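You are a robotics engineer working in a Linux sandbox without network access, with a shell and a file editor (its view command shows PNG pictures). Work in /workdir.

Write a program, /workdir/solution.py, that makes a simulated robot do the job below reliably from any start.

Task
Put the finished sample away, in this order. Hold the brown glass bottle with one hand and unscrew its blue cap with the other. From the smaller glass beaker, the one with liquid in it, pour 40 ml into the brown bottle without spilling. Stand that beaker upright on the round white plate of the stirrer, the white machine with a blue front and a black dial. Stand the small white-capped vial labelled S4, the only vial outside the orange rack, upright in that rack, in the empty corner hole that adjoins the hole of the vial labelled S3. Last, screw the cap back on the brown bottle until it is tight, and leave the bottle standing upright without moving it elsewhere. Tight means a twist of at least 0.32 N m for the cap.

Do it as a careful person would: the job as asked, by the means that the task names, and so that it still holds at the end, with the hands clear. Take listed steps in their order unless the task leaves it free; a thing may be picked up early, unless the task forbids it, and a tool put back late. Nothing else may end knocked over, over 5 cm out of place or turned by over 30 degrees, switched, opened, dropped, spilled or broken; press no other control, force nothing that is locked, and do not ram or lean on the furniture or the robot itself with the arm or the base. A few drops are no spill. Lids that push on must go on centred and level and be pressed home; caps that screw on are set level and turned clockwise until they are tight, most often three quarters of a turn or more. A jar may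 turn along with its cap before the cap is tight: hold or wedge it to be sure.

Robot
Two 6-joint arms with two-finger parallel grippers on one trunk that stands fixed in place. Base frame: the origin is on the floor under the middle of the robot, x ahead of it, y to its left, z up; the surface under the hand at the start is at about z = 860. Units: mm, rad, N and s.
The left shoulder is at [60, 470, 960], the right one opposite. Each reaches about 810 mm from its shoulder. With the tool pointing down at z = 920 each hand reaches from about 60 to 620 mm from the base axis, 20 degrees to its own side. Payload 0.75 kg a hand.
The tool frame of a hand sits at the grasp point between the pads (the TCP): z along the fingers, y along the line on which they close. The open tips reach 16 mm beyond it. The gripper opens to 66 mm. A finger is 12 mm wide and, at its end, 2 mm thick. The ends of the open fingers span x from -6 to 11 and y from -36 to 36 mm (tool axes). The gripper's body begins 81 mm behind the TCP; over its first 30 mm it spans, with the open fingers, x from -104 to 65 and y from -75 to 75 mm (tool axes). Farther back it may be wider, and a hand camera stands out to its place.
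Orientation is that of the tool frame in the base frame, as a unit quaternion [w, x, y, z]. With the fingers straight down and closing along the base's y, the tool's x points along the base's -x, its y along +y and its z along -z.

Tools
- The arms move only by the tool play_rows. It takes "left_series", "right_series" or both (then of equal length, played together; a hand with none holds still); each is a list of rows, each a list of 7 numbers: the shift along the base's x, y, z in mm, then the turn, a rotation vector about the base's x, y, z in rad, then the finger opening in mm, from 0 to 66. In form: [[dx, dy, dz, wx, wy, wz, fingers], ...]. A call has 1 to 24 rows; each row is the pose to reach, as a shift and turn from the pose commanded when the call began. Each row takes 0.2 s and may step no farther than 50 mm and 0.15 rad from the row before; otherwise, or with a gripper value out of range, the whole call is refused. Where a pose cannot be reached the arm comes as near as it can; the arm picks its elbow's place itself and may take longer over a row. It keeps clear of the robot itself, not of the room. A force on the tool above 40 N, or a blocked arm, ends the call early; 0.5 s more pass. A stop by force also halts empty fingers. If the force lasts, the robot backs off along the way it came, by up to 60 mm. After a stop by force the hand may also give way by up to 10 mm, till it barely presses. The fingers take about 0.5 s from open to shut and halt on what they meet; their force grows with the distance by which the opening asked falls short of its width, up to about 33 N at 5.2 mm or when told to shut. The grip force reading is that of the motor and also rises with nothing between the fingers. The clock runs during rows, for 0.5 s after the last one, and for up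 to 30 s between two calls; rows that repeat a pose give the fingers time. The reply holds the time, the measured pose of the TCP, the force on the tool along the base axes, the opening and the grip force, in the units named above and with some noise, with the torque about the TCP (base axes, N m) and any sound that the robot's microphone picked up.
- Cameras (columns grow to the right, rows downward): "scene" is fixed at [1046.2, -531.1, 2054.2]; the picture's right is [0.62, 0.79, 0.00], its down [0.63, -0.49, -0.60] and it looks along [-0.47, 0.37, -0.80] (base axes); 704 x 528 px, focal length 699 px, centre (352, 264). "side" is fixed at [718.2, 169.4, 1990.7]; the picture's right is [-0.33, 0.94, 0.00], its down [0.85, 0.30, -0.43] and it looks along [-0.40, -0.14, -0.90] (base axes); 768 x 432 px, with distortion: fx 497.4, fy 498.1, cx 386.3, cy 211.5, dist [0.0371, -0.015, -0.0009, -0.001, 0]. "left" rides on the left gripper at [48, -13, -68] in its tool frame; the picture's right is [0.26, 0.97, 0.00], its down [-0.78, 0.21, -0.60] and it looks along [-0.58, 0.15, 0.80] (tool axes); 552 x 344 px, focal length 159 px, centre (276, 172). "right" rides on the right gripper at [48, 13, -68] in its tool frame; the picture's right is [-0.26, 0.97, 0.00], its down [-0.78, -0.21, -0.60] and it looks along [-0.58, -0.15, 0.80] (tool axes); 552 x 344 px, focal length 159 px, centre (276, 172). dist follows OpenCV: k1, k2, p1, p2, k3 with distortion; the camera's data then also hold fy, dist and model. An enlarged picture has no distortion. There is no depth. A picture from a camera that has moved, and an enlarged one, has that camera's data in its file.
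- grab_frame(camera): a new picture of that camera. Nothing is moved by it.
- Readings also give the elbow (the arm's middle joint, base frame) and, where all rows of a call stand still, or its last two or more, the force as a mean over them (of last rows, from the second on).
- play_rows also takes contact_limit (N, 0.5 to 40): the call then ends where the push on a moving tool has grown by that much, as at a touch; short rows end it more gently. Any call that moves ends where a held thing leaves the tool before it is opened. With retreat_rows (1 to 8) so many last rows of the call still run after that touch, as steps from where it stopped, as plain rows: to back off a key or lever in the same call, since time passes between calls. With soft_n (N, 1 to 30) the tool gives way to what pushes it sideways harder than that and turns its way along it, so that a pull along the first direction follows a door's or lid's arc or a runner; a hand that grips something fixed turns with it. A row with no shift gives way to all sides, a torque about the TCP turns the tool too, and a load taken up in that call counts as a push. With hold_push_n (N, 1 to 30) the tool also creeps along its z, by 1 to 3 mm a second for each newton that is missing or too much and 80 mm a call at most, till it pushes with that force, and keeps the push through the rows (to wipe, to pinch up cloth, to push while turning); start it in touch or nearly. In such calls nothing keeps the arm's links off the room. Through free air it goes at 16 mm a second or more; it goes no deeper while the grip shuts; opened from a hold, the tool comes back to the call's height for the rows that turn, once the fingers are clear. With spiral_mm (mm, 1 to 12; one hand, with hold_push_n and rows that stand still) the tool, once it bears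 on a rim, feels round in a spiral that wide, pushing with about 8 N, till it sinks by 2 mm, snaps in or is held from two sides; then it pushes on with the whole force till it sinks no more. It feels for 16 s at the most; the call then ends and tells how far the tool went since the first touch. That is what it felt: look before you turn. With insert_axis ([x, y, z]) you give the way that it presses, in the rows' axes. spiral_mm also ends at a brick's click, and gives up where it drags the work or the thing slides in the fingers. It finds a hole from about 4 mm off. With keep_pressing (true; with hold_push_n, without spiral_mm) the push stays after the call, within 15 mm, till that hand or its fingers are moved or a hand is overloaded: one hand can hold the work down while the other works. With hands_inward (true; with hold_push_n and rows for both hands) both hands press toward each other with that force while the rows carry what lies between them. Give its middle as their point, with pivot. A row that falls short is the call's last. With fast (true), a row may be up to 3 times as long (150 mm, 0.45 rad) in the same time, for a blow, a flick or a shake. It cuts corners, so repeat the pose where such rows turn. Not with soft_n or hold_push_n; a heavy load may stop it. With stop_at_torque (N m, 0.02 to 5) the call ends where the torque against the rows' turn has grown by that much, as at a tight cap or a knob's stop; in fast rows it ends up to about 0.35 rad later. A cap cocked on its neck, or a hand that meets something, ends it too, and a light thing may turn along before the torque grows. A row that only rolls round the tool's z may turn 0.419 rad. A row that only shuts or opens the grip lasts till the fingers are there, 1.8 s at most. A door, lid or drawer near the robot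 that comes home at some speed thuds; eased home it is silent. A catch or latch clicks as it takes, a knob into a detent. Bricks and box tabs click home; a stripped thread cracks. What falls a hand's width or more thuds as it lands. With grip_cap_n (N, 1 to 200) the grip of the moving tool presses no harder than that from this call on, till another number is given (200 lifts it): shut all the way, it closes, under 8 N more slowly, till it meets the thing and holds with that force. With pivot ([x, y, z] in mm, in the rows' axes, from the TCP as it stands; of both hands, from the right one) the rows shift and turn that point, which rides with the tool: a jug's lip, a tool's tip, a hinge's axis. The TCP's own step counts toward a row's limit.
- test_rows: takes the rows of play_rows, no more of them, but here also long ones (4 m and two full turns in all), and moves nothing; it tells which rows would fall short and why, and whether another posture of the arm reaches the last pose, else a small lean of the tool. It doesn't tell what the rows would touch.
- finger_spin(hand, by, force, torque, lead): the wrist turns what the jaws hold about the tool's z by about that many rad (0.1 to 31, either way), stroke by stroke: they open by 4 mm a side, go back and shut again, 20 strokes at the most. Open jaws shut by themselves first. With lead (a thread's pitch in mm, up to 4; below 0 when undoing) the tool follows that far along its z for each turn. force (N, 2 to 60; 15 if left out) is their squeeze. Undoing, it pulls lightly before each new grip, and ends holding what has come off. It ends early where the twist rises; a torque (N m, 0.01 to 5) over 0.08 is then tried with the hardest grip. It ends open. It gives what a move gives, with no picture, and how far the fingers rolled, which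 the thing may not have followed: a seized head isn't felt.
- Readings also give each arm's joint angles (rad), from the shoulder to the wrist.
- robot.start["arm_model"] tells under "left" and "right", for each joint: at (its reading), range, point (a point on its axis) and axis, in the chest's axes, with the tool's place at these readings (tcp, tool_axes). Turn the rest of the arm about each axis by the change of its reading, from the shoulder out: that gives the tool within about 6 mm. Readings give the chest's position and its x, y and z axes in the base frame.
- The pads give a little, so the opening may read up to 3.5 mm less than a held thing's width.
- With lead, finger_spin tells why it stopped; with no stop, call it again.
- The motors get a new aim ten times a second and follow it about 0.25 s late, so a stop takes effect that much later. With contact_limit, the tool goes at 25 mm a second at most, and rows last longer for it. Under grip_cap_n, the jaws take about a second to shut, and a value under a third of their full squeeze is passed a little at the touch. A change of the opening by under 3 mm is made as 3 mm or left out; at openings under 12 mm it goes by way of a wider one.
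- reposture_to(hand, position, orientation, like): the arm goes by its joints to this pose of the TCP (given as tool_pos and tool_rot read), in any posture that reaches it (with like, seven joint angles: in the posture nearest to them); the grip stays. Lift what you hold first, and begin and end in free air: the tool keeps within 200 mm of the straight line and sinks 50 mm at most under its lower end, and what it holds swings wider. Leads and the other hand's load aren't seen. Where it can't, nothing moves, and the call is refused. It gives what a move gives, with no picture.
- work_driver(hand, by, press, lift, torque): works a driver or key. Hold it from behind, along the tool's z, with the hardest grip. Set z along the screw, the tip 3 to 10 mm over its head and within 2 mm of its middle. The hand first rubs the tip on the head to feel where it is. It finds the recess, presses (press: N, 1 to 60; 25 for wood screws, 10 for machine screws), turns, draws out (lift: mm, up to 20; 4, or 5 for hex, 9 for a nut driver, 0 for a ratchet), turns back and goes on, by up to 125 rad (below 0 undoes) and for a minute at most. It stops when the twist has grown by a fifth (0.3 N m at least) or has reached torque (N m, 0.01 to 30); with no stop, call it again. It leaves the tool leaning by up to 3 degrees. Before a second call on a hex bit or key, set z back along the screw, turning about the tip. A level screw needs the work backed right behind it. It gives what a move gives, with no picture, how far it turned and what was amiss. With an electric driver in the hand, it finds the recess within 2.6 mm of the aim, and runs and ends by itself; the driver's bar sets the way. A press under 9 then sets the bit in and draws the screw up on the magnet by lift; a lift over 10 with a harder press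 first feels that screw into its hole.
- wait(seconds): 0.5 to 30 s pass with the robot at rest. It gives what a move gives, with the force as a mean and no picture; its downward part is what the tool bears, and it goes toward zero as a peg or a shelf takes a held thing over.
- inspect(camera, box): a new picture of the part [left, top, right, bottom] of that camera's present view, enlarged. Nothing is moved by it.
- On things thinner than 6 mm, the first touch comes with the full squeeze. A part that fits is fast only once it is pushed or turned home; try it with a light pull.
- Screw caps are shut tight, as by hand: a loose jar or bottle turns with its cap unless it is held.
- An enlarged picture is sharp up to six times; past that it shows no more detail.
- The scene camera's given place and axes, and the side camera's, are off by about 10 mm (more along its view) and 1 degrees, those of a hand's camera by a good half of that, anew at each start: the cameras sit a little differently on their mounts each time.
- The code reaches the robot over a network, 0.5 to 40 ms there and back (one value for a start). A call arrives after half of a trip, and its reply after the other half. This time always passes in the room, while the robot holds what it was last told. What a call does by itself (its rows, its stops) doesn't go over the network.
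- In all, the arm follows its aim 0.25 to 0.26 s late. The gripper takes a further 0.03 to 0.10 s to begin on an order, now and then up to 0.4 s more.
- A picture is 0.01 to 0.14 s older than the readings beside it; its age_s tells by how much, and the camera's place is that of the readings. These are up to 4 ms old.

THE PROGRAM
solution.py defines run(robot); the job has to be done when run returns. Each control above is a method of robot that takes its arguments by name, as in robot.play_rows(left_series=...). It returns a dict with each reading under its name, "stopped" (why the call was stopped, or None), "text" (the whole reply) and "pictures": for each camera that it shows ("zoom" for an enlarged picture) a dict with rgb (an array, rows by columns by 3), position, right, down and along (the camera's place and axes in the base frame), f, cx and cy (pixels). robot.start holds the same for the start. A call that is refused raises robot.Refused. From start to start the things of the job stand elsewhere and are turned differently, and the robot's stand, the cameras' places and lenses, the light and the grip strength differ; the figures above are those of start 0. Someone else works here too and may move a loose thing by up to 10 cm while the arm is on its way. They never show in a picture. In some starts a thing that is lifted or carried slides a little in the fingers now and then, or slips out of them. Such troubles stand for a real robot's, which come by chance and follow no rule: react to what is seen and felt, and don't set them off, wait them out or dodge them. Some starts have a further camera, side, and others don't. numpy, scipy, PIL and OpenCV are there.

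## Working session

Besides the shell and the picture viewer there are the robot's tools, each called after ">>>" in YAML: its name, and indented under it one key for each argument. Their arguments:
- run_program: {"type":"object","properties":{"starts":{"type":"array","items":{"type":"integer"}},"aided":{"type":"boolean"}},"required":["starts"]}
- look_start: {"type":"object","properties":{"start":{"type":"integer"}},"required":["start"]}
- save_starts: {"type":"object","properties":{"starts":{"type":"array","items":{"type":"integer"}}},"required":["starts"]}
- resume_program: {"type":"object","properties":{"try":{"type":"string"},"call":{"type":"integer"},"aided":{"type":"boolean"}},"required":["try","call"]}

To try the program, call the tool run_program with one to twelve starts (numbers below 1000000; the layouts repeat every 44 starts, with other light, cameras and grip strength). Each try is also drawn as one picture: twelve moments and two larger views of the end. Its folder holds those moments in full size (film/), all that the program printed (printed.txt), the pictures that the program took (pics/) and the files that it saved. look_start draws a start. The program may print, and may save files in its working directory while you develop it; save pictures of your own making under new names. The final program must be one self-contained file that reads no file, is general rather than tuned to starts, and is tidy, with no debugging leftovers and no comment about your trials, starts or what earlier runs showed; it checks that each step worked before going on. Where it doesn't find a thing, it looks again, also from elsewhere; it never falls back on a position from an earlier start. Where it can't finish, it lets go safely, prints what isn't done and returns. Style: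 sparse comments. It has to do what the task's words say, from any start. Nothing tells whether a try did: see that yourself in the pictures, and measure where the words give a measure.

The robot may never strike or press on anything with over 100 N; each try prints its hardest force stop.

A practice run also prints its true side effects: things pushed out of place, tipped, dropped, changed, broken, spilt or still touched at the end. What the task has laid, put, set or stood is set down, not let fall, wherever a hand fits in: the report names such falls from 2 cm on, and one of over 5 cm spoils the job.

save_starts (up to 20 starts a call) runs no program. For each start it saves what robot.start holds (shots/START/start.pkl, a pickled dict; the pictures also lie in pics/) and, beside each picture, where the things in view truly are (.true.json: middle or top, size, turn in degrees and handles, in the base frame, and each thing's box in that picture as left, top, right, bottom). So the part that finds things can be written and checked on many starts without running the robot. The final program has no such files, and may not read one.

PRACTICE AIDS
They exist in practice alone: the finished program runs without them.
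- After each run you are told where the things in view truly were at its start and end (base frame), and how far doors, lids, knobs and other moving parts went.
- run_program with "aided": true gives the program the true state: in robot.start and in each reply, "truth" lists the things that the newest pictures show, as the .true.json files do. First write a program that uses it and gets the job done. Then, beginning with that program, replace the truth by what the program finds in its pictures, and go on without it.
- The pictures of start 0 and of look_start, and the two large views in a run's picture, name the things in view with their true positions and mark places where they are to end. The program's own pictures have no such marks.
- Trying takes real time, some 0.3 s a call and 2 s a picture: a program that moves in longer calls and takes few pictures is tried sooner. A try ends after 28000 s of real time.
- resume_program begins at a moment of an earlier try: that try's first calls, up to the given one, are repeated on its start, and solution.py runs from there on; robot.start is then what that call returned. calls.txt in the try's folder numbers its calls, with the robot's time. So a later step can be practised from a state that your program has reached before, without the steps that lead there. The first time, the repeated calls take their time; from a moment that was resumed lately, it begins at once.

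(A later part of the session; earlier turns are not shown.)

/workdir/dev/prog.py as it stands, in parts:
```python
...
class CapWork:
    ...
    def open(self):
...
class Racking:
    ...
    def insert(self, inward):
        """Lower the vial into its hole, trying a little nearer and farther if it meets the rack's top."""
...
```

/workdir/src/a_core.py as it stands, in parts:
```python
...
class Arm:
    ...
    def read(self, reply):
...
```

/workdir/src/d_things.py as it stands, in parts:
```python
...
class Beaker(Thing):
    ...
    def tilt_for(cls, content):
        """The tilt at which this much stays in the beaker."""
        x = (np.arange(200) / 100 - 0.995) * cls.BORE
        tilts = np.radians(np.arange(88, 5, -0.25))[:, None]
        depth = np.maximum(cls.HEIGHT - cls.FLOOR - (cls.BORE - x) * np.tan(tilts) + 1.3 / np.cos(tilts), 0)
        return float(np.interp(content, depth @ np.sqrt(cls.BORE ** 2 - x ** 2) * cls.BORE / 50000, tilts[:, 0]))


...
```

View /workdir/v/a.png

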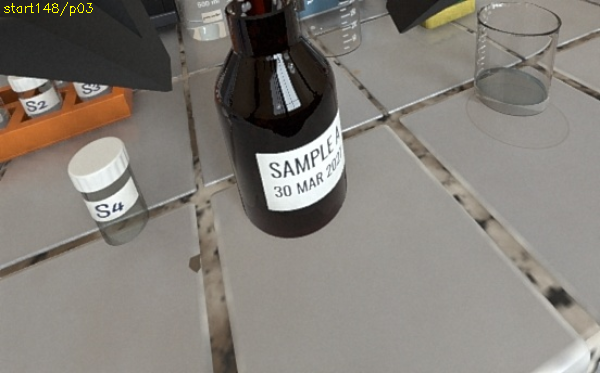

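>>> run_program:
  starts: [163,4,8,10,15,17,21,23]
  aided: true

```text
start 163: the program ran to its end; ended at 915 s after 476 calls; force stops 0; side effects: none; picture: runs/045_start163/film.png
truly, at the start (base frame, mm): lab bottle middle [471.0, -73.0, 928.0], turned -95.0 degrees; small beaker middle [438.0, -286.0, 896.0], turned 69.0 degrees; stirrer plate top [700.0, -220.0, 930.0], turned -90.0 degrees; sample vial middle [400.0, 0.0, 888.0], turned -90.0 degrees; vial rack back third hole top [583.0, 34.0, 864.0], turned -87.0 degrees; cap middle [471.0, -73.0, 989.0], turned -95.0 degrees; fluorescence detector zero key middle [601.0, 541.0, 992.0], slid to -0.0 (shut 0.0, open 1.0); fluorescence detector ex key middle [600.0, 560.0, 999.0], slid to -0.0 (shut 0.0, open 1.0); fluorescence detector digit two key middle [599.0, 594.0, 999.0], slid to -0.0 (shut 0.0, open 1.0); fluorescence detector read key middle [601.0, 541.0, 961.0], slid to -0.0 (shut 0.0, open 1.0); fluorescence detector ok key middle [600.0, 569.0, 953.0], slid to -0.0 (shut 0.0, open 1.0); vial cap middle [400.0, 0.0, 914.0], turned -90.0 degrees; medium beaker middle [535.0, -210.0, 907.0], turned -70.0 degrees; cell lid middle [694.0, 411.0, 1059.0], turned to -0.0 degrees (shut 0.0, open 120.0); bottle cap middle [650.0, -95.0, 1023.0], turned -90.0 degrees; sponge middle [525.0, -350.0, 873.0]
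truly, at the end (base frame, mm): lab bottle middle [472.0, -69.0, 928.0], turned -92.0 degrees; small beaker middle [699.0, -220.0, 966.0], turned 64.0 degrees; stirrer plate top [700.0, -220.0, 930.0], turned -90.0 degrees; sample vial middle [585.0, 35.0, 892.0], turned -75.0 degrees; vial rack back third hole top [583.0, 34.0, 864.0], turned -87.0 degrees; measuring cylinder middle [540.0, -540.0, 985.0], turned -90.0 degrees; fluorescence detector zero key middle [601.0, 541.0, 992.0], slid to -0.0 (shut 0.0, open 1.0); fluorescence detector ex key middle [600.0, 560.0, 999.0], slid to -0.0 (shut 0.0, open 1.0); fluorescence detector digit two key middle [599.0, 594.0, 999.0], slid to -0.0 (shut 0.0, open 1.0); fluorescence detector read key middle [601.0, 541.0, 961.0], slid to -0.0 (shut 0.0, open 1.0); sponge middle [525.0, -350.0, 873.0]; fluorescence detector ok key middle [600.0, 569.0, 953.0], slid to -0.0 (shut 0.0, open 1.0); mixer cup middle [630.0, -430.0, 951.0], slid to -0.0 (shut 0.0, open 4.0); cell lid middle [694.0, 411.0, 1059.0], turned to -0.0 degrees (shut 0.0, open 120.0); glass syringe middle [537.0, 274.0, 865.0], turned 86.0 degrees; medium beaker middle [535.0, -210.0, 907.0], turned -70.0 degrees
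truly, parts that move: fluorescence detector zero key slides from 0 (shut) to 1 (open) mm: -0 at the start, -0 to -0 on the way, -0 at the end; fluorescence detector ex key slides from 0 (shut) to 1 (open) mm: -0 at the start, -0 to -0 on the way, -0 at the end; fluorescence detector digit two key slides from 0 (shut) to 1 (open) mm: -0 at the start, -0 to -0 on the way, -0 at the end; fluorescence detector read key slides from 0 (shut) to 1 (open) mm: -0 at the start, -0 to -0 on the way, -0 at the end; fluorescence detector ok key slides from 0 (shut) to 1 (open) mm: -0 at the start, -0 to -0 on the way, -0 at the end; cell lid turns from 0 (shut) to 120 (open) degrees: -0 at the start, -0 to -0 on the way, -0 at the end; mixer cup slides from 0 (shut) to 4 (open) mm: -0 at the start, -0 to -0 on the way, -0 at the end; stirrer dial turns from 0 (shut) to 180 (open) degrees: 0 at the start, 0 to 0 on the way, 0 at the end
Poured 39.4 ml.
DONE [56.4, 21.3, 18.1, 17.0] 0.81 7.5

start 4: the program ran to its end; ended at 918 s after 490 calls; force stops 0; side effects: none; picture: runs/045_start4/film.png
truly, at the start (base frame, mm): lab bottle middle [412.0, -63.0, 928.0], turned 157.0 degrees; small beaker middle [386.0, -207.0, 896.0], turned 52.0 degrees; stirrer plate top [700.0, -120.0, 930.0], turned -90.0 degrees; sample vial middle [400.0, 100.0, 888.0], turned -90.0 degrees; vial rack back third hole top [583.0, 134.0, 864.0], turned -87.0 degrees; measuring cylinder middle [540.0, -440.0, 985.0], turned -90.0 degrees; jar lid middle [535.0, -620.0, 929.0], turned -100.0 degrees; weighing dish middle [538.0, -535.0, 871.0], turned -90.0 degrees; fluorescence detector zero key middle [601.0, 641.0, 992.0], slid to -0.0 (shut 0.0, open 1.0); salt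 jar middle [535.0, -620.0, 896.0], turned -100.0 degrees; glass syringe middle [537.0, 374.0, 865.0], turned 86.0 degrees; fluorescence detector read key middle [601.0, 641.0, 961.0], slid to -0.0 (shut 0.0, open 1.0); cell lid middle [694.0, 511.0, 1059.0], turned to -0.0 degrees (shut 0.0, open 120.0); bottle cap middle [560.0, -735.0, 983.0], turned -80.0 degrees; syringe plunger middle [531.0, 296.0, 865.0], slid to -0.0 (shut 0.0, open 60.0); mixer cup middle [630.0, -330.0, 951.0], slid to -0.0 (shut 0.0, open 4.0)
truly, at the end (base frame, mm): lab bottle middle [399.0, -58.0, 928.0], turned 139.0 degrees; small beaker middle [697.0, -120.0, 966.0], turned 43.0 degrees; stirrer plate top [700.0, -120.0, 930.0], turned -90.0 degrees; sample vial middle [586.0, 133.0, 892.0], turned -76.0 degrees; vial rack back third hole top [583.0, 134.0, 864.0], turned -87.0 degrees; measuring cylinder middle [540.0, -440.0, 985.0], turned -90.0 degrees; jar lid middle [535.0, -620.0, 929.0], turned -100.0 degrees; glass syringe middle [537.0, 374.0, 865.0], turned 86.0 degrees; weighing dish middle [538.0, -535.0, 871.0], turned -90.0 degrees; syringe plunger middle [531.0, 296.0, 865.0], slid to -0.0 (shut 0.0, open 60.0); fluorescence detector zero key middle [601.0, 641.0, 992.0], slid to -0.0 (shut 0.0, open 1.0); vial cap middle [537.0, 216.0, 918.0], turned -100.0 degrees; mixer cup middle [630.0, -330.0, 951.0], slid to -0.0 (shut 0.0, open 4.0); salt jar middle [535.0, -620.0, 896.0], turned -100.0 degrees; sealed reference cell middle [608.0, 389.0, 891.0], turned -94.0 degrees; cell lid middle [694.0, 511.0, 1059.0], turned to -0.0 degrees (shut 0.0, open 120.0)
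truly, parts that move: fluorescence detector zero key slides from 0 (shut) to 1 (open) mm: -0 at the start, -0 to -0 on the way, -0 at the end; fluorescence detector read key slides from 0 (shut) to 1 (open) mm: -0 at the start, -0 to -0 on the way, -0 at the end; cell lid turns from 0 (shut) to 120 (open) degrees: -0 at the start, -0 to -0 on the way, -0 at the end; syringe plunger slides from 0 (shut) to 60 (open) mm: -0 at the start, -0 to -0 on the way, -0 at the end; mixer cup slides from 0 (shut) to 4 (open) mm: -0 at the start, -0 to -0 on the way, -0 at the end; fluorescence detector ok key slides from 0 (shut) to 1 (open) mm: -0 at the start, -0 to -0 on the way, -0 at the end; stirrer dial turns from 0 (shut) to 180 (open) degrees: 0 at the start, 0 to 0 on the way, 0 at the end; spare eject button slides from 0 (shut) to 2 (open) mm: -0 at the start, -0 to -0 on the way, -0 at the end
Poured 40.3 ml.
DONE [57.8, 23.8, 21.3, 17.4] 0.82 7.8

start 8: the program ran to its end; ended at 856 s after 472 calls; force stops 0; side effects: none; picture: runs/045_start8/film.png
truly, at the start (base frame, mm): lab bottle middle [344.0, -157.0, 928.0], turned -132.0 degrees; small beaker middle [407.0, -262.0, 896.0], turned -42.0 degrees; stirrer plate top [700.0, -170.0, 930.0], turned -90.0 degrees; sample vial middle [400.0, 50.0, 888.0], turned -90.0 degrees; vial rack back third hole top [583.0, 84.0, 864.0], turned -87.0 degrees; cap middle [344.0, -157.0, 989.0], turned -132.0 degrees; fluorescence detector zero key middle [601.0, 591.0, 992.0], slid to -0.0 (shut 0.0, open 1.0); fluorescence detector read key middle [601.0, 591.0, 961.0], slid to -0.0 (shut 0.0, open 1.0); fluorescence detector ok key middle [600.0, 619.0, 953.0], slid to -0.0 (shut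 0.0, open 1.0); cell lid middle [694.0, 461.0, 1059.0], turned to -0.0 degrees (shut 0.0, open 120.0); medium beaker middle [535.0, -160.0, 907.0], turned -70.0 degrees; glass syringe middle [537.0, 324.0, 865.0], turned 86.0 degrees; vial cap middle [400.0, 50.0, 914.0], turned -90.0 degrees; sealed reference cell middle [608.0, 339.0, 891.0], turned -94.0 degrees; sponge middle [525.0, -300.0, 873.0]; sealed reference cell middle [606.0, 313.0, 891.0], turned -94.0 degrees
truly, at the end (base frame, mm): lab bottle middle [343.0, -154.0, 928.0], turned -140.0 degrees; small beaker middle [697.0, -169.0, 966.0], turned -46.0 degrees; stirrer plate top [700.0, -170.0, 930.0], turned -90.0 degrees; sample vial middle [584.0, 83.0, 892.0], turned -75.0 degrees; vial rack back third hole top [583.0, 85.0, 864.0], turned -87.0 degrees; measuring cylinder middle [540.0, -490.0, 985.0], turned -90.0 degrees; cap middle [343.0, -154.0, 989.0], turned 164.0 degrees; fluorescence detector zero key middle [601.0, 591.0, 992.0], slid to -0.0 (shut 0.0, open 1.0); sponge middle [525.0, -300.0, 873.0]; glass syringe middle [537.0, 324.0, 865.0], turned 86.0 degrees; mixer cup middle [630.0, -380.0, 951.0], slid to -0.0 (shut 0.0, open 4.0); fluorescence detector read key middle [601.0, 591.0, 961.0], slid to -0.0 (shut 0.0, open 1.0); cell lid middle [694.0, 461.0, 1059.0], turned to -0.0 degrees (shut 0.0, open 120.0); jar lid middle [535.0, -670.0, 929.0], turned -100.0 degrees; weighing dish middle [538.0, -585.0, 871.0], turned -90.0 degrees; fluorescence detector ok key middle [600.0, 619.0, 953.0], slid to -0.0 (shut 0.0, open 1.0)
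truly, parts that move: fluorescence detector zero key slides from 0 (shut) to 1 (open) mm: -0 at the start, -0 to -0 on the way, -0 at the end; fluorescence detector read key slides from 0 (shut) to 1 (open) mm: -0 at the start, -0 to -0 on the way, -0 at the end; fluorescence detector ok key slides from 0 (shut) to 1 (open) mm: -0 at the start, -0 to -0 on the way, -0 at the end; cell lid turns from 0 (shut) to 120 (open) degrees: -0 at the start, -0 to -0 on the way, -0 at the end; stirrer dial turns from 0 (shut) to 180 (open) degrees: 0 at the start, 0 to 0 on the way, 0 at the end; mixer cup slides from 0 (shut) to 4 (open) mm: -0 at the start, -0 to -0 on the way, -0 at the end; spare eject button slides from 0 (shut) to 2 (open) mm: -0 at the start, -0 to -0 on the way, -0 at the end; syringe plunger slides from 0 (shut) to 60 (open) mm: -0 at the start, -0 to -0 on the way, -0 at the end
Poured 38.8 ml.
DONE [56.3, 24.3, 17.9, 17.5] 0.95 7.8

start 10: the program ran to its end; ended at 939 s after 523 calls; force stops 0; side effects: none; picture: runs/045_start10/film.png
truly, at the start (base frame, mm): lab bottle middle [316.0, -110.0, 928.0], turned 26.0 degrees; small beaker middle [415.0, -247.0, 896.0], turned -63.0 degrees; stirrer plate top [700.0, -170.0, 930.0], turned -90.0 degrees; sample vial middle [400.0, 50.0, 888.0], turned -90.0 degrees; vial rack back third hole top [583.0, 84.0, 864.0], turned -87.0 degrees; cap middle [316.0, -110.0, 989.0], turned 26.0 degrees; fluorescence detector zero key middle [601.0, 590.0, 992.0], slid to -0.0 (shut 0.0, open 1.0); fluorescence detector ex key middle [600.0, 610.0, 999.0], slid to -0.0 (shut 0.0, open 1.0); fluorescence detector read key middle [601.0, 590.0, 961.0], slid to -0.0 (shut 0.0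, open 1.0); fluorescence detector digit two key middle [599.0, 644.0, 999.0], slid to -0.0 (shut 0.0, open 1.0); fluorescence detector ok key middle [600.0, 618.0, 953.0], slid to -0.0 (shut 0.0, open 1.0); medium beaker middle [535.0, -160.0, 907.0], turned -70.0 degrees; vial cap middle [400.0, 50.0, 914.0], turned -90.0 degrees; cell lid middle [694.0, 461.0, 1059.0], turned to -0.0 degrees (shut 0.0, open 120.0); glass syringe middle [537.0, 324.0, 865.0], turned 86.0 degrees; sponge middle [525.0, -300.0, 873.0]
truly, at the end (base frame, mm): lab bottle middle [299.0, -156.0, 928.0], turned 30.0 degrees; small beaker middle [702.0, -167.0, 966.0], turned -78.0 degrees; stirrer plate top [700.0, -170.0, 930.0], turned -90.0 degrees; sample vial middle [584.0, 82.0, 892.0], turned -76.0 degrees; vial rack back third hole top [583.0, 84.0, 864.0], turned -87.0 degrees; measuring cylinder middle [540.0, -490.0, 985.0], turned -90.0 degrees; cap middle [299.0, -156.0, 989.0], turned -20.0 degrees; fluorescence detector zero key middle [601.0, 590.0, 992.0], slid to -0.0 (shut 0.0, open 1.0); fluorescence detector ex key middle [600.0, 610.0, 999.0], slid to -0.0 (shut 0.0, open 1.0); mixer cup middle [630.0, -380.0, 951.0], slid to -0.0 (shut 0.0, open 4.0); sponge middle [525.0, -300.0, 873.0]; fluorescence detector read key middle [601.0, 590.0, 961.0], slid to -0.0 (shut 0.0, open 1.0); glass syringe middle [537.0, 324.0, 865.0], turned 86.0 degrees; fluorescence detector digit two key middle [599.0, 644.0, 999.0], slid to -0.0 (shut 0.0, open 1.0); cell lid middle [694.0, 461.0, 1059.0], turned to -0.0 degrees (shut 0.0, open 120.0); jar lid middle [535.0, -670.0, 929.0], turned -100.0 degrees
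truly, parts that move: fluorescence detector zero key slides from 0 (shut) to 1 (open) mm: -0 at the start, -0 to -0 on the way, -0 at the end; fluorescence detector ex key slides from 0 (shut) to 1 (open) mm: -0 at the start, -0 to -0 on the way, -0 at the end; fluorescence detector read key slides from 0 (shut) to 1 (open) mm: -0 at the start, -0 to -0 on the way, -0 at the end; fluorescence detector digit two key slides from 0 (shut) to 1 (open) mm: -0 at the start, -0 to -0 on the way, -0 at the end; fluorescence detector ok key slides from 0 (shut) to 1 (open) mm: -0 at the start, -0 to -0 on the way, -0 at the end; cell lid turns from 0 (shut) to 120 (open) degrees: -0 at the start, -0 to -0 on the way, -0 at the end; stirrer dial turns from 0 (shut) to 180 (open) degrees: 0 at the start, 0 to 0 on the way, 0 at the end; mixer cup slides from 0 (shut) to 4 (open) mm: -0 at the start, -0 to -0 on the way, -0 at the end
FAIL pour 150 Failed('the bottle is not seen under the beaker')
searched brown bottle 184
FAIL pour 196 Failed('the beaker is no longer where it was')
Poured 40.5 ml.
DONE [56.1, 56.2, 56.2, 21.8, 19.6, 15.6] 1.09 7.6

start 15: the program ran to its end; ended at 763 s after 410 calls; force stops 0; side effects: none; picture: runs/045_start15/film.png
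truly, at the start (base frame, mm): lab bottle middle [361.0, -63.0, 928.0], turned -158.0 degrees; small beaker middle [419.0, -216.0, 896.0], turned 146.0 degrees; stirrer plate top [700.0, -120.0, 930.0], turned -90.0 degrees; sample vial middle [400.0, 100.0, 888.0], turned -90.0 degrees; cap middle [361.0, -63.0, 989.0], turned -158.0 degrees; fluorescence detector zero key middle [601.0, 641.0, 992.0], slid to -0.0 (shut 0.0, open 1.0); fluorescence detector ex key middle [600.0, 660.0, 999.0], slid to -0.0 (shut 0.0, open 1.0); medium beaker middle [535.0, -110.0, 907.0], turned -70.0 degrees; glass syringe middle [537.0, 374.0, 865.0], turned 86.0 degrees; fluorescence detector em key middle [600.0, 660.0, 984.0], slid to -0.0 (shut 0.0, open 1.0); fluorescence detector digit three key middle [600.0, 677.0, 999.0], slid to -0.0 (shut 0.0, open 1.0); fluorescence detector read key middle [601.0, 641.0, 961.0], slid to -0.0 (shut 0.0, open 1.0); fluorescence detector ce key middle [600.0, 660.0, 968.0], slid to -0.0 (shut 0.0, open 1.0); sponge middle [525.0, -250.0, 873.0]; fluorescence detector digit six key middle [600.0, 677.0, 984.0], slid to -0.0 (shut 0.0, open 1.0); fluorescence detector digit two key middle [599.0, 694.0, 999.0], slid to -0.0 (shut 0.0, open 1.0)
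truly, at the end (base frame, mm): lab bottle middle [359.0, -56.0, 928.0], turned -168.0 degrees; small beaker middle [699.0, -121.0, 966.0], turned 139.0 degrees; stirrer plate top [700.0, -120.0, 930.0], turned -90.0 degrees; sample vial middle [584.0, 132.0, 892.0], turned -76.0 degrees; vial rack back third hole top [582.0, 134.0, 864.0], turned -87.0 degrees; measuring cylinder middle [540.0, -440.0, 985.0], turned -90.0 degrees; jar lid middle [535.0, -620.0, 929.0], turned -100.0 degrees; weighing dish middle [538.0, -535.0, 871.0], turned -90.0 degrees; glass syringe middle [537.0, 374.0, 865.0], turned 86.0 degrees; mixer cup middle [630.0, -330.0, 951.0], slid to -0.0 (shut 0.0, open 4.0); salt jar middle [535.0, -620.0, 896.0], turned -100.0 degrees; sponge middle [525.0, -250.0, 873.0]; fluorescence detector zero key middle [601.0, 641.0, 992.0], slid to -0.0 (shut 0.0, open 1.0); syringe plunger middle [531.0, 296.0, 865.0], slid to -0.0 (shut 0.0, open 60.0); fluorescence detector ex key middle [600.0, 660.0, 999.0], slid to -0.0 (shut 0.0, open 1.0); vial cap middle [537.0, 216.0, 918.0], turned -100.0 degrees
truly, parts that move: fluorescence detector zero key slides from 0 (shut) to 1 (open) mm: -0 at the start, -0 to -0 on the way, -0 at the end; fluorescence detector ex key slides from 0 (shut) to 1 (open) mm: -0 at the start, -0 to -0 on the way, -0 at the end; fluorescence detector em key slides from 0 (shut) to 1 (open) mm: -0 at the start, -0 to -0 on the way, -0 at the end; fluorescence detector digit three key slides from 0 (shut) to 1 (open) mm: -0 at the start, -0 to -0 on the way, -0 at the end; fluorescence detector read key slides from 0 (shut) to 1 (open) mm: -0 at the start, -0 to -0 on the way, -0 at the end; fluorescence detector ce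 key slides from 0 (shut) to 1 (open) mm: -0 at the start, -0 to -0 on the way, -0 at the end; fluorescence detector digit six key slides from 0 (shut) to 1 (open) mm: -0 at the start, -0 to -0 on the way, -0 at the end; fluorescence detector digit two key slides from 0 (shut) to 1 (open) mm: -0 at the start, -0 to -0 on the way, -0 at the end
Poured 38.9 ml.
DONE [55.5, 21.0, 16.6] 0.88 7.5

start 17: the program ran to its end; ended at 856 s after 463 calls; force stops 0; side effects: none; picture: runs/045_start17/film.png
truly, at the start (base frame, mm): lab bottle middle [346.0, -135.0, 928.0], turned 34.0 degrees; small beaker middle [371.0, -326.0, 896.0], turned -165.0 degrees; stirrer plate top [700.0, -270.0, 930.0], turned -90.0 degrees; sample vial middle [400.0, -50.0, 888.0], turned -90.0 degrees; vial rack back third hole top [583.0, -16.0, 864.0], turned -87.0 degrees; cap middle [346.0, -135.0, 989.0], turned 34.0 degrees; fluorescence detector zero key middle [601.0, 491.0, 992.0], slid to -0.0 (shut 0.0, open 1.0); fluorescence detector digit two key middle [599.0, 544.0, 999.0], slid to -0.0 (shut 0.0, open 1.0); vial cap middle [400.0, -50.0, 914.0], turned -90.0 degrees; fluorescence detector read key middle [601.0, 491.0, 961.0], slid to -0.0 (shut 0.0, open 1.0); fluorescence detector ok key middle [600.0, 519.0, 953.0], slid to -0.0 (shut 0.0, open 1.0); medium beaker middle [535.0, -260.0, 907.0], turned -70.0 degrees; bottle cap middle [650.0, -145.0, 1023.0], turned -90.0 degrees; cell lid middle [694.0, 361.0, 1059.0], turned to -0.0 degrees (shut 0.0, open 120.0); stir bar middle [538.0, -161.0, 864.0], turned -70.0 degrees; spare eject button middle [686.0, -70.0, 1216.0], slid to -0.0 (shut 0.0, open 2.0)
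truly, at the end (base frame, mm): lab bottle middle [345.0, -130.0, 928.0], turned 32.0 degrees; small beaker middle [698.0, -270.0, 966.0], turned -173.0 degrees; stirrer plate top [700.0, -270.0, 930.0], turned -90.0 degrees; sample vial middle [584.0, -16.0, 892.0], turned -77.0 degrees; vial rack back third hole top [583.0, -16.0, 864.0], turned -87.0 degrees; fluorescence detector zero key middle [601.0, 491.0, 992.0], slid to -0.0 (shut 0.0, open 1.0); cap middle [345.0, -130.0, 989.0], turned -70.0 degrees; measuring cylinder middle [540.0, -590.0, 985.0], turned -90.0 degrees; fluorescence detector digit two key middle [599.0, 544.0, 999.0], slid to -0.0 (shut 0.0, open 1.0); fluorescence detector read key middle [601.0, 491.0, 961.0], slid to -0.0 (shut 0.0, open 1.0); sponge middle [525.0, -400.0, 873.0]; fluorescence detector ok key middle [600.0, 519.0, 953.0], slid to -0.0 (shut 0.0, open 1.0); medium beaker middle [535.0, -260.0, 907.0], turned -70.0 degrees; mixer cup middle [630.0, -480.0, 951.0], slid to -0.0 (shut 0.0, open 4.0); stirrer dial middle [586.0, -309.0, 894.0], turned to 0.0 degrees (shut 0.0, open 180.0); cell lid middle [694.0, 361.0, 1059.0], turned to -0.0 degrees (shut 0.0, open 120.0)
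truly, parts that move: fluorescence detector zero key slides from 0 (shut) to 1 (open) mm: -0 at the start, -0 to -0 on the way, -0 at the end; fluorescence detector digit two key slides from 0 (shut) to 1 (open) mm: -0 at the start, -0 to -0 on the way, -0 at the end; fluorescence detector read key slides from 0 (shut) to 1 (open) mm: -0 at the start, -0 to -0 on the way, -0 at the end; fluorescence detector ok key slides from 0 (shut) to 1 (open) mm: -0 at the start, -0 to -0 on the way, -0 at the end; cell lid turns from 0 (shut) to 120 (open) degrees: -0 at the start, -0 to -0 on the way, -0 at the end; spare eject button slides from 0 (shut) to 2 (open) mm: -0 at the start, -0 to -0 on the way, -0 at the end; mixer cup slides from 0 (shut) to 4 (open) mm: -0 at the start, -0 to -0 on the way, -0 at the end; stirrer dial turns from 0 (shut) to 180 (open) degrees: 0 at the start, 0 to 0 on the way, 0 at the end
Poured 39.0 ml.
DONE [55.9, 21.6, 17.6, 16.9] 0.69 8.8

start 21: the program ran to its end; ended at 771 s after 423 calls; force stops 0; side effects: none; picture: runs/045_start21/film.png
truly, at the start (base frame, mm): lab bottle middle [439.0, -117.0, 928.0], turned 89.0 degrees; small beaker middle [444.0, -301.0, 896.0], turned 75.0 degrees; stirrer plate top [700.0, -220.0, 930.0], turned -90.0 degrees; sample vial middle [400.0, 0.0, 888.0], turned -90.0 degrees; vial rack back third hole top [583.0, 34.0, 864.0], turned -87.0 degrees; cap middle [439.0, -117.0, 989.0], turned 89.0 degrees; fluorescence detector zero key middle [601.0, 540.0, 992.0], slid to -0.0 (shut 0.0, open 1.0); fluorescence detector ex key middle [600.0, 560.0, 999.0], slid to -0.0 (shut 0.0, open 1.0); fluorescence detector digit two key middle [599.0, 594.0, 999.0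], slid to -0.0 (shut 0.0, open 1.0); fluorescence detector digit one key middle [599.0, 610.0, 999.0], slid to -0.0 (shut 0.0, open 1.0); fluorescence detector read key middle [601.0, 540.0, 961.0], slid to -0.0 (shut 0.0, open 1.0); fluorescence detector ok key middle [600.0, 568.0, 953.0], slid to -0.0 (shut 0.0, open 1.0); vial cap middle [400.0, 0.0, 914.0], turned -90.0 degrees; medium beaker middle [535.0, -210.0, 907.0], turned -70.0 degrees; cell lid middle [694.0, 411.0, 1059.0], turned to -0.0 degrees (shut 0.0, open 120.0); glass syringe middle [537.0, 274.0, 865.0], turned 86.0 degrees
truly, at the end (base frame, mm): lab bottle middle [428.0, -118.0, 928.0], turned 78.0 degrees; small beaker middle [697.0, -221.0, 966.0], turned 72.0 degrees; stirrer plate top [700.0, -220.0, 930.0], turned -90.0 degrees; sample vial middle [583.0, 34.0, 892.0], turned -75.0 degrees; vial rack back third hole top [583.0, 35.0, 864.0], turned -87.0 degrees; measuring cylinder middle [540.0, -540.0, 985.0], turned -90.0 degrees; fluorescence detector zero key middle [601.0, 540.0, 992.0], slid to -0.0 (shut 0.0, open 1.0); fluorescence detector ex key middle [600.0, 560.0, 999.0], slid to -0.0 (shut 0.0, open 1.0); sponge middle [525.0, -350.0, 873.0]; fluorescence detector digit two key middle [599.0, 594.0, 999.0], slid to -0.0 (shut 0.0, open 1.0); fluorescence detector read key middle [601.0, 540.0, 961.0], slid to -0.0 (shut 0.0, open 1.0); cap middle [428.0, -118.0, 989.0], turned 43.0 degrees; fluorescence detector digit one key middle [599.0, 610.0, 999.0], slid to -0.0 (shut 0.0, open 1.0); mixer cup middle [630.0, -430.0, 951.0], slid to -0.0 (shut 0.0, open 4.0); fluorescence detector ok key middle [600.0, 568.0, 953.0], slid to -0.0 (shut 0.0, open 1.0); cell lid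 middle [694.0, 411.0, 1059.0], turned to -0.0 degrees (shut 0.0, open 120.0)
truly, parts that move: fluorescence detector zero key slides from 0 (shut) to 1 (open) mm: -0 at the start, -0 to -0 on the way, -0 at the end; fluorescence detector ex key slides from 0 (shut) to 1 (open) mm: -0 at the start, -0 to -0 on the way, -0 at the end; fluorescence detector digit two key slides from 0 (shut) to 1 (open) mm: -0 at the start, -0 to -0 on the way, -0 at the end; fluorescence detector digit one key slides from 0 (shut) to 1 (open) mm: -0 at the start, -0 to -0 on the way, -0 at the end; fluorescence detector read key slides from 0 (shut) to 1 (open) mm: -0 at the start, -0 to -0 on the way, -0 at the end; fluorescence detector ok key slides from 0 (shut) to 1 (open) mm: -0 at the start, -0 to -0 on the way, -0 at the end; cell lid turns from 0 (shut) to 120 (open) degrees: -0 at the start, -0 to -0 on the way, -0 at the end; mixer cup slides from 0 (shut) to 4 (open) mm: -0 at the start, -0 to -0 on the way, -0 at the end
Poured 40.3 ml.
DONE [56.0, 23.6, 15.7] 0.99 7.6

start 23: the program ran to its end; ended at 892 s after 480 calls; force stops 0; side effects: none; picture: runs/045_start23/film.png
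truly, at the start (base frame, mm): lab bottle middle [311.0, -98.0, 928.0], turned 161.0 degrees; small beaker middle [339.0, -278.0, 896.0], turned -122.0 degrees; stirrer plate top [650.0, -220.0, 930.0], turned -90.0 degrees; sample vial middle [350.0, 0.0, 888.0], turned -90.0 degrees; vial rack back third hole top [533.0, 34.0, 864.0], turned -87.0 degrees; cap middle [311.0, -98.0, 989.0], turned 161.0 degrees; fluorescence detector zero key middle [551.0, 541.0, 992.0], slid to -0.0 (shut 0.0, open 1.0); fluorescence detector read key middle [551.0, 541.0, 961.0], slid to -0.0 (shut 0.0, open 1.0); fluorescence detector ok key middle [550.0, 569.0, 953.0], slid to -0.0 (shut 0.0, open 1.0); cell lid middle [644.0, 411.0, 1059.0], turned to -0.0 degrees (shut 0.0, open 120.0); medium beaker middle [485.0, -210.0, 907.0], turned -70.0 degrees; vial cap middle [350.0, 0.0, 914.0], turned -90.0 degrees; bottle cap middle [600.0, -95.0, 1023.0], turned -90.0 degrees; stirrer dial middle [536.0, -259.0, 894.0], turned to 0.0 degrees (shut 0.0, open 180.0); spare eject button middle [636.0, -20.0, 1216.0], slid to -0.0 (shut 0.0, open 2.0); sponge middle [475.0, -350.0, 873.0]
truly, at the end (base frame, mm): lab bottle middle [309.0, -94.0, 928.0], turned 162.0 degrees; small beaker middle [651.0, -218.0, 966.0], turned -139.0 degrees; stirrer plate top [650.0, -220.0, 930.0], turned -90.0 degrees; sample vial middle [535.0, 32.0, 892.0], turned -76.0 degrees; vial rack back third hole top [533.0, 34.0, 864.0], turned -87.0 degrees; measuring cylinder middle [490.0, -540.0, 985.0], turned -90.0 degrees; fluorescence detector zero key middle [551.0, 541.0, 992.0], slid to -0.0 (shut 0.0, open 1.0); sponge middle [475.0, -350.0, 873.0]; mixer cup middle [580.0, -430.0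, 951.0], slid to -0.0 (shut 0.0, open 4.0); fluorescence detector read key middle [551.0, 541.0, 961.0], slid to -0.0 (shut 0.0, open 1.0); fluorescence detector ok key middle [550.0, 569.0, 953.0], slid to -0.0 (shut 0.0, open 1.0); cell lid middle [644.0, 411.0, 1059.0], turned to -0.0 degrees (shut 0.0, open 120.0); vortex mixer middle [580.0, -430.0, 899.0], turned -95.0 degrees; cap middle [309.0, -94.0, 989.0], turned 99.0 degrees; medium beaker middle [485.0, -210.0, 907.0], turned -70.0 degrees; stirrer dial middle [536.0, -259.0, 894.0], turned to 0.0 degrees (shut 0.0, open 180.0)
truly, parts that move: fluorescence detector zero key slides from 0 (shut) to 1 (open) mm: -0 at the start, -0 to -0 on the way, -0 at the end; fluorescence detector read key slides from 0 (shut) to 1 (open) mm: -0 at the start, -0 to -0 on the way, -0 at the end; fluorescence detector ok key slides from 0 (shut) to 1 (open) mm: -0 at the start, -0 to -0 on the way, -0 at the end; cell lid turns from 0 (shut) to 120 (open) degrees: -0 at the start, -0 to -0 on the way, -0 at the end; stirrer dial turns from 0 (shut) to 180 (open) degrees: 0 at the start, 0 to 0 on the way, 0 at the end; spare eject button slides from 0 (shut) to 2 (open) mm: -0 at the start, -0 to -0 on the way, -0 at the end; mixer cup slides from 0 (shut) to 4 (open) mm: -0 at the start, -0 to -0 on the way, -0 at the end; spare computer power button slides from 0 (shut) to 2 (open) mm: -0 at the start, -0 to -0 on the way, -0 at the end
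Poured 42.7 ml.
DONE [54.7, 21.6, 16.9, 17.3, 11.9] 1.09 7.8
```

```bash
cd /workdir; cat > dev/pours.py <<'E'
import re,sys,glob
sys.path.insert(0,'dev')
import numpy as np
exec(open('src/a_core.py').read()+open('src/c_fit.py').read()+open('src/d_things.py').read())
for d in sorted(sum([glob.glob('runs/%s*/log.txt'%a) for a in sys.argv[1:]],[])):
    out=[]; tip=None; true=None; c0=None; side=None
    for l in open(d):
        w=l.split()
        if 'Pouring.plan_pour' in l: side=w[4]
        if 'review Beaker tip' in l: true=w[-1]
        if 'Pouring.tip' in l: tip=w[3:6]
        if 'Pouring.measure' in l:
            c=float(w[-1])
            if tip: out.append('%.1f>%.1f s%s at %s/%s(%s) off%+.1f'%(c0,c,side,tip[1][:4],tip[2][:4],true,(float(tip[2]) if tip[2]!='None' else np.nan)-np.degrees(Beaker.tilt_for(c))))
            tip=None; c0=c
    print(d[5:-8],' | '.join(out))
E
python3 dev/pours.py 03[014] 043 044 045
```

```text
030_start131 54.5>16.7 s0.25 at 75.1/75.3(75) off-2.5 | 16.7>16.4 s0.25 at 76.4/76.7(77) off-1.2 | 16.4>16.3 s0.25 at 77.7/77.5(77) off-0.5 | 16.3>15.3 s0.50 at 78.4/None(79) off+nan
030_start99 55.9>20.6 s-0.50 at 74.4/74.4(74) off-1.2 | 20.6>12.1 s-0.50 at 76.9/None(80) off+nan
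031_start106 58.7>30.3 s-0.50 at 71.9/None(71) off+nan | 30.3>19.4 s-0.50 at 75.9/76.3(76) off+0.1
031_start119 58.0>27.3 s0.50 at 72.4/72.3(72) off+0.2 | 27.3>16.4 s0.50 at 77.2/77.3(78) off-0.6
031_start131 54.6>19.4 s0.25 at 74.0/73.9(74) off-2.4 | 19.4>17.8 s0.25 at 77.1/77.2(77) off+0.1 | 17.8>14.6 s0.25 at 78.1/78.1(78) off-1.0
031_start93 56.4>20.3 s0.00 at 73.0/73.4(73) off-2.4 | 20.3>20.1 s0.00 at 76.0/76.0(76) off+0.1 | 20.1>18.1 s0.00 at 77.0/77.1(77) off+0.1 | 18.1>14.2 s0.00 at 77.9/77.8(78) off-1.5
031_start94 57.2>24.4 s0.25 at 72.6/None(71) off+nan | 25.2>16.4 s0.25 at 76.8/76.7(77) off-1.2
031_start99 55.8>24.9 s-0.50 at 73.4/73.3(73) off-0.1 | 24.9>16.3 s-0.50 at 78.1/78.1(78) off+0.1
034_start143 57.0>24.4 s-0.50 at 72.7/72.8(73) off-0.9 | 24.4>17.0 s-0.50 at 76.6/76.6(77) off-1.0
034_start145 56.9>24.8 s0.50 at 72.8/72.9(73) off-0.5 | 24.8>15.8 s0.50 at 77.0/77.1(77) off-1.2
034_start146 56.6>25.5 s-0.50 at 72.9/72.6(73) off-0.4 | 25.5>14.7 s-0.50 at 77.2/77.0(77) off-1.9
034_start148 55.6>24.6 s-0.50 at 73.5/73.6(74) off+0.1 | 24.6>15.3 s-0.50 at 78.4/78.4(78) off-0.3
034_start150 58.4>25.8 s0.50 at 72.0/72.6(73) off-0.3 | 25.8>18.1 s0.50 at 76.3/76.3(76) off-0.7
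034_start163 
034_start22 58.7>28.4 s0.25 at 71.9/71.6(71) off+0.0 | 28.4>17.8 s0.25 at 76.5/76.6(76) off-0.6
034_start88 55.3>20.6 s0.00 at 73.6/73.8(73) off-1.8 | 20.6>20.6 s0.00 at 76.7/None(70) off+nan | 20.6>20.7 s0.00 at 76.7/None(73) off+nan
043_start148 55.7>22.5 s-0.50 at 73.4/72.8(73) off-1.8 | 22.5>20.4 s-0.50 at 76.5/76.3(76) off+0.6 | 20.4>17.5 s-0.50 at 77.4/77.5(78) off+0.2 | 17.5>16.0 s-0.50 at 78.4/78.6(79) off+0.4
044_start148 55.7>26.2 s-0.50 at 73.4/73.4(73) off+0.7 | 26.2>16.0 s-0.50 at 78.6/78.6(79) off+0.4
045_start10 56.2>21.8 s0.00 at 73.2/73.2(73) off-1.7 | 21.8>19.6 s0.00 at 76.2/76.0(76) off-0.1 | 19.6>15.6 s0.00 at 77.2/77.6(77) off-0.8
045_start15 55.5>21.0 s0.25 at 73.5/73.3(73) off-2.1 | 21.0>16.6 s0.25 at 76.6/76.5(76) off-1.4
045_start163 56.4>21.3 s0.50 at 73.0/73.3(73) off-1.9 | 21.3>18.1 s0.50 at 76.1/76.0(76) off-1.0 | 18.1>17.0 s0.50 at 76.8/76.5(76) off-1.1
045_start17 55.9>21.6 s0.25 at 73.3/73.6(73) off-1.5 | 21.6>17.6 s0.25 at 76.5/76.6(77) off-0.6 | 17.6>16.9 s0.25 at 77.5/77.7(77) off+0.1
045_start21 56.0>23.6 s0.25 at 73.2/73.1(73) off-0.9 | 23.6>15.7 s0.25 at 77.1/76.8(77) off-1.5
045_start23 54.7>21.6 s0.00 at 73.9/None(75) off+nan | 21.6>16.9 s0.00 at 78.2/78.0(78) off+0.3 | 16.9>17.3 s0.00 at 79.1/79.2(77) off+1.8 | 17.3>11.9 s0.00 at 80.1/80.4(80) off-0.3
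045_start4 57.8>23.8 s0.25 at 72.3/72.7(72) off-1.2 | 23.8>21.3 s0.25 at 75.8/75.5(75) off+0.3 | 21.3>17.4 s0.25 at 76.8/76.3(76) off-1.1
045_start8 56.3>24.3 s0.00 at 73.1/73.1(73) off-0.6 | 24.3>17.9 s0.00 at 77.3/77.1(77) off-0.0 | 17.9>17.5 s0.00 at 77.8/77.7(77) off+0.3
```

```bash
cd /workdir; grep -h "Pouring.tip\|review Beaker" runs/045_start23/log.txt | cut -c1-150; grep -h "NEW\|stop: [^N]" runs/045_*/log.txt | grep -v "stop_at\|torque" | cut -c1-170 | head -30
```

```text
[137 t287] review Beaker lift<pour same err [ 1.7 -3.7  2.1] tilt 0.48 1
[139 t292] review Beaker tip<g same err [ 4.  -3.   3.3] tilt 29.20 29
[142 t295] review Beaker tip<g NEW turn [-0.7 -5.6 -0. ] foot [-1.7  0.6  3.4] err [ 4.4 -3.1  3.5] tilt 48.67 50
[144 t298] review Beaker tip<g same err [ 3.7 -2.5  3.4] tilt 54.15 56
[148 t310] review Beaker tip<g same err [ 4.4 -2.2  4.6] tilt 73.19 75
[149 t314] Pouring.tip 53.90 73.98 None offset -0.57
[151 t318] review Beaker put<pour same err [ 1.4 -3.3  3. ] tilt 0.31 1
[178 t362] review Beaker lift<pour same err [ 2.4 -3.9  2.2] tilt 0.16 0
[180 t367] review Beaker tip<g same err [ 4.2 -2.5  2.3] tilt 29.08 29
[183 t371] review Beaker tip<g same err [ 4.9 -2.5  2.8] tilt 68.64 68
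[185 t372] review Beaker tip<g same err [ 4.2 -2.1  3.1] tilt 68.90 69
[188 t382] review Beaker tip<g same err [ 4.8 -2.4  3.6] tilt 78.04 78
[189 t386] Pouring.tip 68.81 78.27 78.04 offset -0.57
[194 t396] review Beaker put<pour same err [ 1.5 -3.1  1.7] tilt 0.78 2
[222 t443] review Beaker lift<pour same err [ 2.3 -4.6  1.9] tilt 0.53 0
[224 t448] review Beaker tip<g same err [ 4.3 -3.3  3.1] tilt 28.95 26
[227 t452] review Beaker tip<g same err [ 5.5 -2.2  3.7] tilt 72.45 70
[229 t453] review Beaker tip<g same err [ 5.5 -2.2  3.4] tilt 72.58 70
[232 t463] review Beaker tip<g same err [ 5.4 -2.3  3.8] tilt 79.24 77
[233 t466] Pouring.tip 72.31 79.18 79.24 offset 0.33
[238 t477] review Beaker put<pour same err [ 1.4 -2.8  1.9] tilt 0.86 2
[269 t530] review Beaker lift<pour same err [ 2.3 -3.9  1. ] tilt 0.41 0
[271 t535] review Beaker tip<g same err [ 4.  -4.1  2.8] tilt 29.10 29
[274 t539] review Beaker tip<g same err [ 4.5 -3.4  3.6] tilt 73.11 73
[276 t540] review Beaker tip<g same err [ 4.3 -3.1  4.2] tilt 73.35 73
[279 t550] review Beaker tip<g same err [ 4.5 -2.8  3.1] tilt 80.46 80
[280 t554] Pouring.tip 73.04 80.15 80.46 offset 1.31
[282 t559] review Beaker put<pour NEW turn [ 0.5 -4.3  0. ] foot [-2.7 -0.2  1.9] err [ 2.1 -3.8  2.9] tilt 4.21 3
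[313 t605] review Beaker lift<carry_to_plate same err [ 2.2 -5.   1.9] tilt 0.27 0
[316 t610] review Beaker carry_to_plate<stand NEW turn [-0.3 -5.4  0. ] foot [3.2 0.3 5.9] err [ 1.6 -5.7  3.3] tilt 4.90 5
[318 t613] review Beaker put<carry_to_plate same err [ 1.7 -8.   4.3] tilt 0.60 0
[102 t229] review Cap put<set_aside NEW turn [-0.  -0.9  0. ] foot [-0.7 -0.2  1.7] err [-9.6  1.   0.1] tilt 1.20 0
[404 t730] review Vial pick<stow NEW turn [0. 0. 0.] foot [-0.2 -0.   0.1] err [-7.7  0.6 -0.7] tilt 1.13 1
[408 t736] review Vial insert<stow NEW turn [-0.  0. -0.] foot [ 0.  -0.3 -0.8] err [-8.5 -0.9  0. ] tilt 0.97 1
[411 t739] review Vial insert<stow NEW turn [-0.  0. -0.] foot [ 0.1 -0.3 -0.9] err [-8.  -1.1  0.1] tilt 0.10 0
[464 t830] review Cap pick_cap<refit NEW turn [-0.  -0.8  0. ] foot [-0.2 -0.2  0.4] err [-9.6  1.4  0. ] tilt 1.02 0
[468 t835] review Cap centre<refit NEW turn [-0.   0.4  0. ] foot [0.3 0.1 0. ] err [-9.6  0.8 -0.2] tilt 1.89 1
[477 t853] right feel_in<refit<close<run stop: stopped in row 3 (right hand): it sank and bears again, or is held from two sides; the commanded pose is now the measured o
[103 t230] review Cap put<set_aside NEW turn [-0.  -1.3 -0. ] foot [-0.8 -0.1  2. ] err [-7.5 -3.3 -0. ] tilt 1.53 0
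[278 t518] review Vial pick<stow NEW turn [ 0. -0.  0.] foot [-0.1  0.3  0.6] err [ 1.2 -6.1 -2.1] tilt 0.35 1
[282 t524] review Vial insert<stow NEW turn [0. 0. 0.] foot [-0.2  0.3  0.4] err [ 1.6 -8.8 -1.2] tilt 0.53 1
[285 t527] review Vial insert<stow NEW turn [0. 0. 0.] foot [ 0.3 -0.2 -1.2] err [ 0.8 -7.9  0.1] tilt 0.35 1
[342 t624] review Cap pick_cap<refit NEW turn [-0.  -0.8  0. ] foot [-0.2 -0.   0.4] err [-7.2 -3.4 -0.2] tilt 1.96 1
[346 t629] review Cap centre<refit NEW turn [0.  0.7 0. ] foot [ 0.3  0.3 -0.1] err [-2.2 -4.1 -0.3] tilt 1.87 1
[121 t272] review Cap put<set_aside NEW turn [-0.   1.2  0. ] foot [-0.5 -0.2  1.1] err [-5.5  0.9 -0.2] tilt 0.72 0
[346 t654] review Vial pick<stow NEW turn [0. 0. 0.] foot [ 0.4  0.6 -1. ] err [-7.3  2.  -0.4] tilt 0.84 2
[350 t660] review Vial insert<stow NEW turn [0. 0. 0.] foot [ 0.6  0.6 -1. ] err [-7.7  2.4  0.6] tilt 0.54 1
[353 t663] review Vial insert<stow NEW turn [0. 0. 0.] foot [ 0.9  0.3 -1.5] err [-7.2  2.8  1.3] tilt 0.14 2
[399 t747] review Cap pick_cap<refit NEW turn [-0.   1.2  0. ] foot [ 0.2 -0.2 -0.2] err [-5.3  0.7  0.7] tilt 0.96 1
[403 t752] review Cap centre<refit NEW turn [0.  0.8 0. ] foot [ 0.3 -0.2 -0.3] err [-6.4  2.2  0.2] tilt 0.47 1
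[95 t222] review Cap put<set_aside NEW turn [-0.   0.5 -0. ] foot [ 0.6 -0.2  1.5] err [ 2.8 -3.1 -0.4] tilt 0.20 0
[325 t619] review Vial pick<stow NEW turn [0. 0. 0.] foot [ 0.3  0.2 -0.4] err [ 4.6 -1.1 -0.3] tilt 1.08 1
[329 t625] review Vial insert<stow NEW turn [0. 0. 0.] foot [0.2 0.3 0. ] err [ 4.2 -2.1  0.8] tilt 0.30 0
[332 t628] review Vial insert<stow NEW turn [0. 0. 0.] foot [-0.1  0.4  0.3] err [ 4.8 -1.9  1.5] tilt 0.74 1
[389 t723] review Cap pick_cap<refit NEW turn [ 0.  -0.3  0. ] foot [-0.1 -0.3  0.2] err [ 3.1 -2.3 -0.8] tilt 0.91 1
[393 t728] review Cap centre<refit NEW turn [0.  0.4 0. ] foot [ 0.1 -0.2  0.1] err [ 3.6 -2.9  0.4] tilt 1.04 1
[109 t238] review Cap put<set_aside NEW turn [ 0.  -1.6  0. ] foot [-0.8 -0.3  0.2] err [-2.7 -1.3 -0.6] tilt 1.78 0
[292 t542] review Vial pick<stow NEW turn [ 0. -0.  0.] foot [ 0.2  0.6 -0.1] err [-2.3 -2.7 -1.2] tilt 1.02 1
[297 t550] review Vial insert<stow NEW turn [ 0. -0.  0.] foot [ 0.4  0.4 -0.8] err [-2.8 -3.3 -0.5] tilt 0.32 1
[300 t552] review Vial insert<stow NEW turn [0. 0. 0.] foot [ 0.5  0.2 -1.1] err [-2.6 -2.1 -0. ] tilt 0.32 1
[351 t641] review Cap pick_cap<refit NEW turn [ 0.  -2.4  0. ] foot [-0.5 -0.3  0.6] err [-3.6 -1.3 -0.9] tilt 2.41 0
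```

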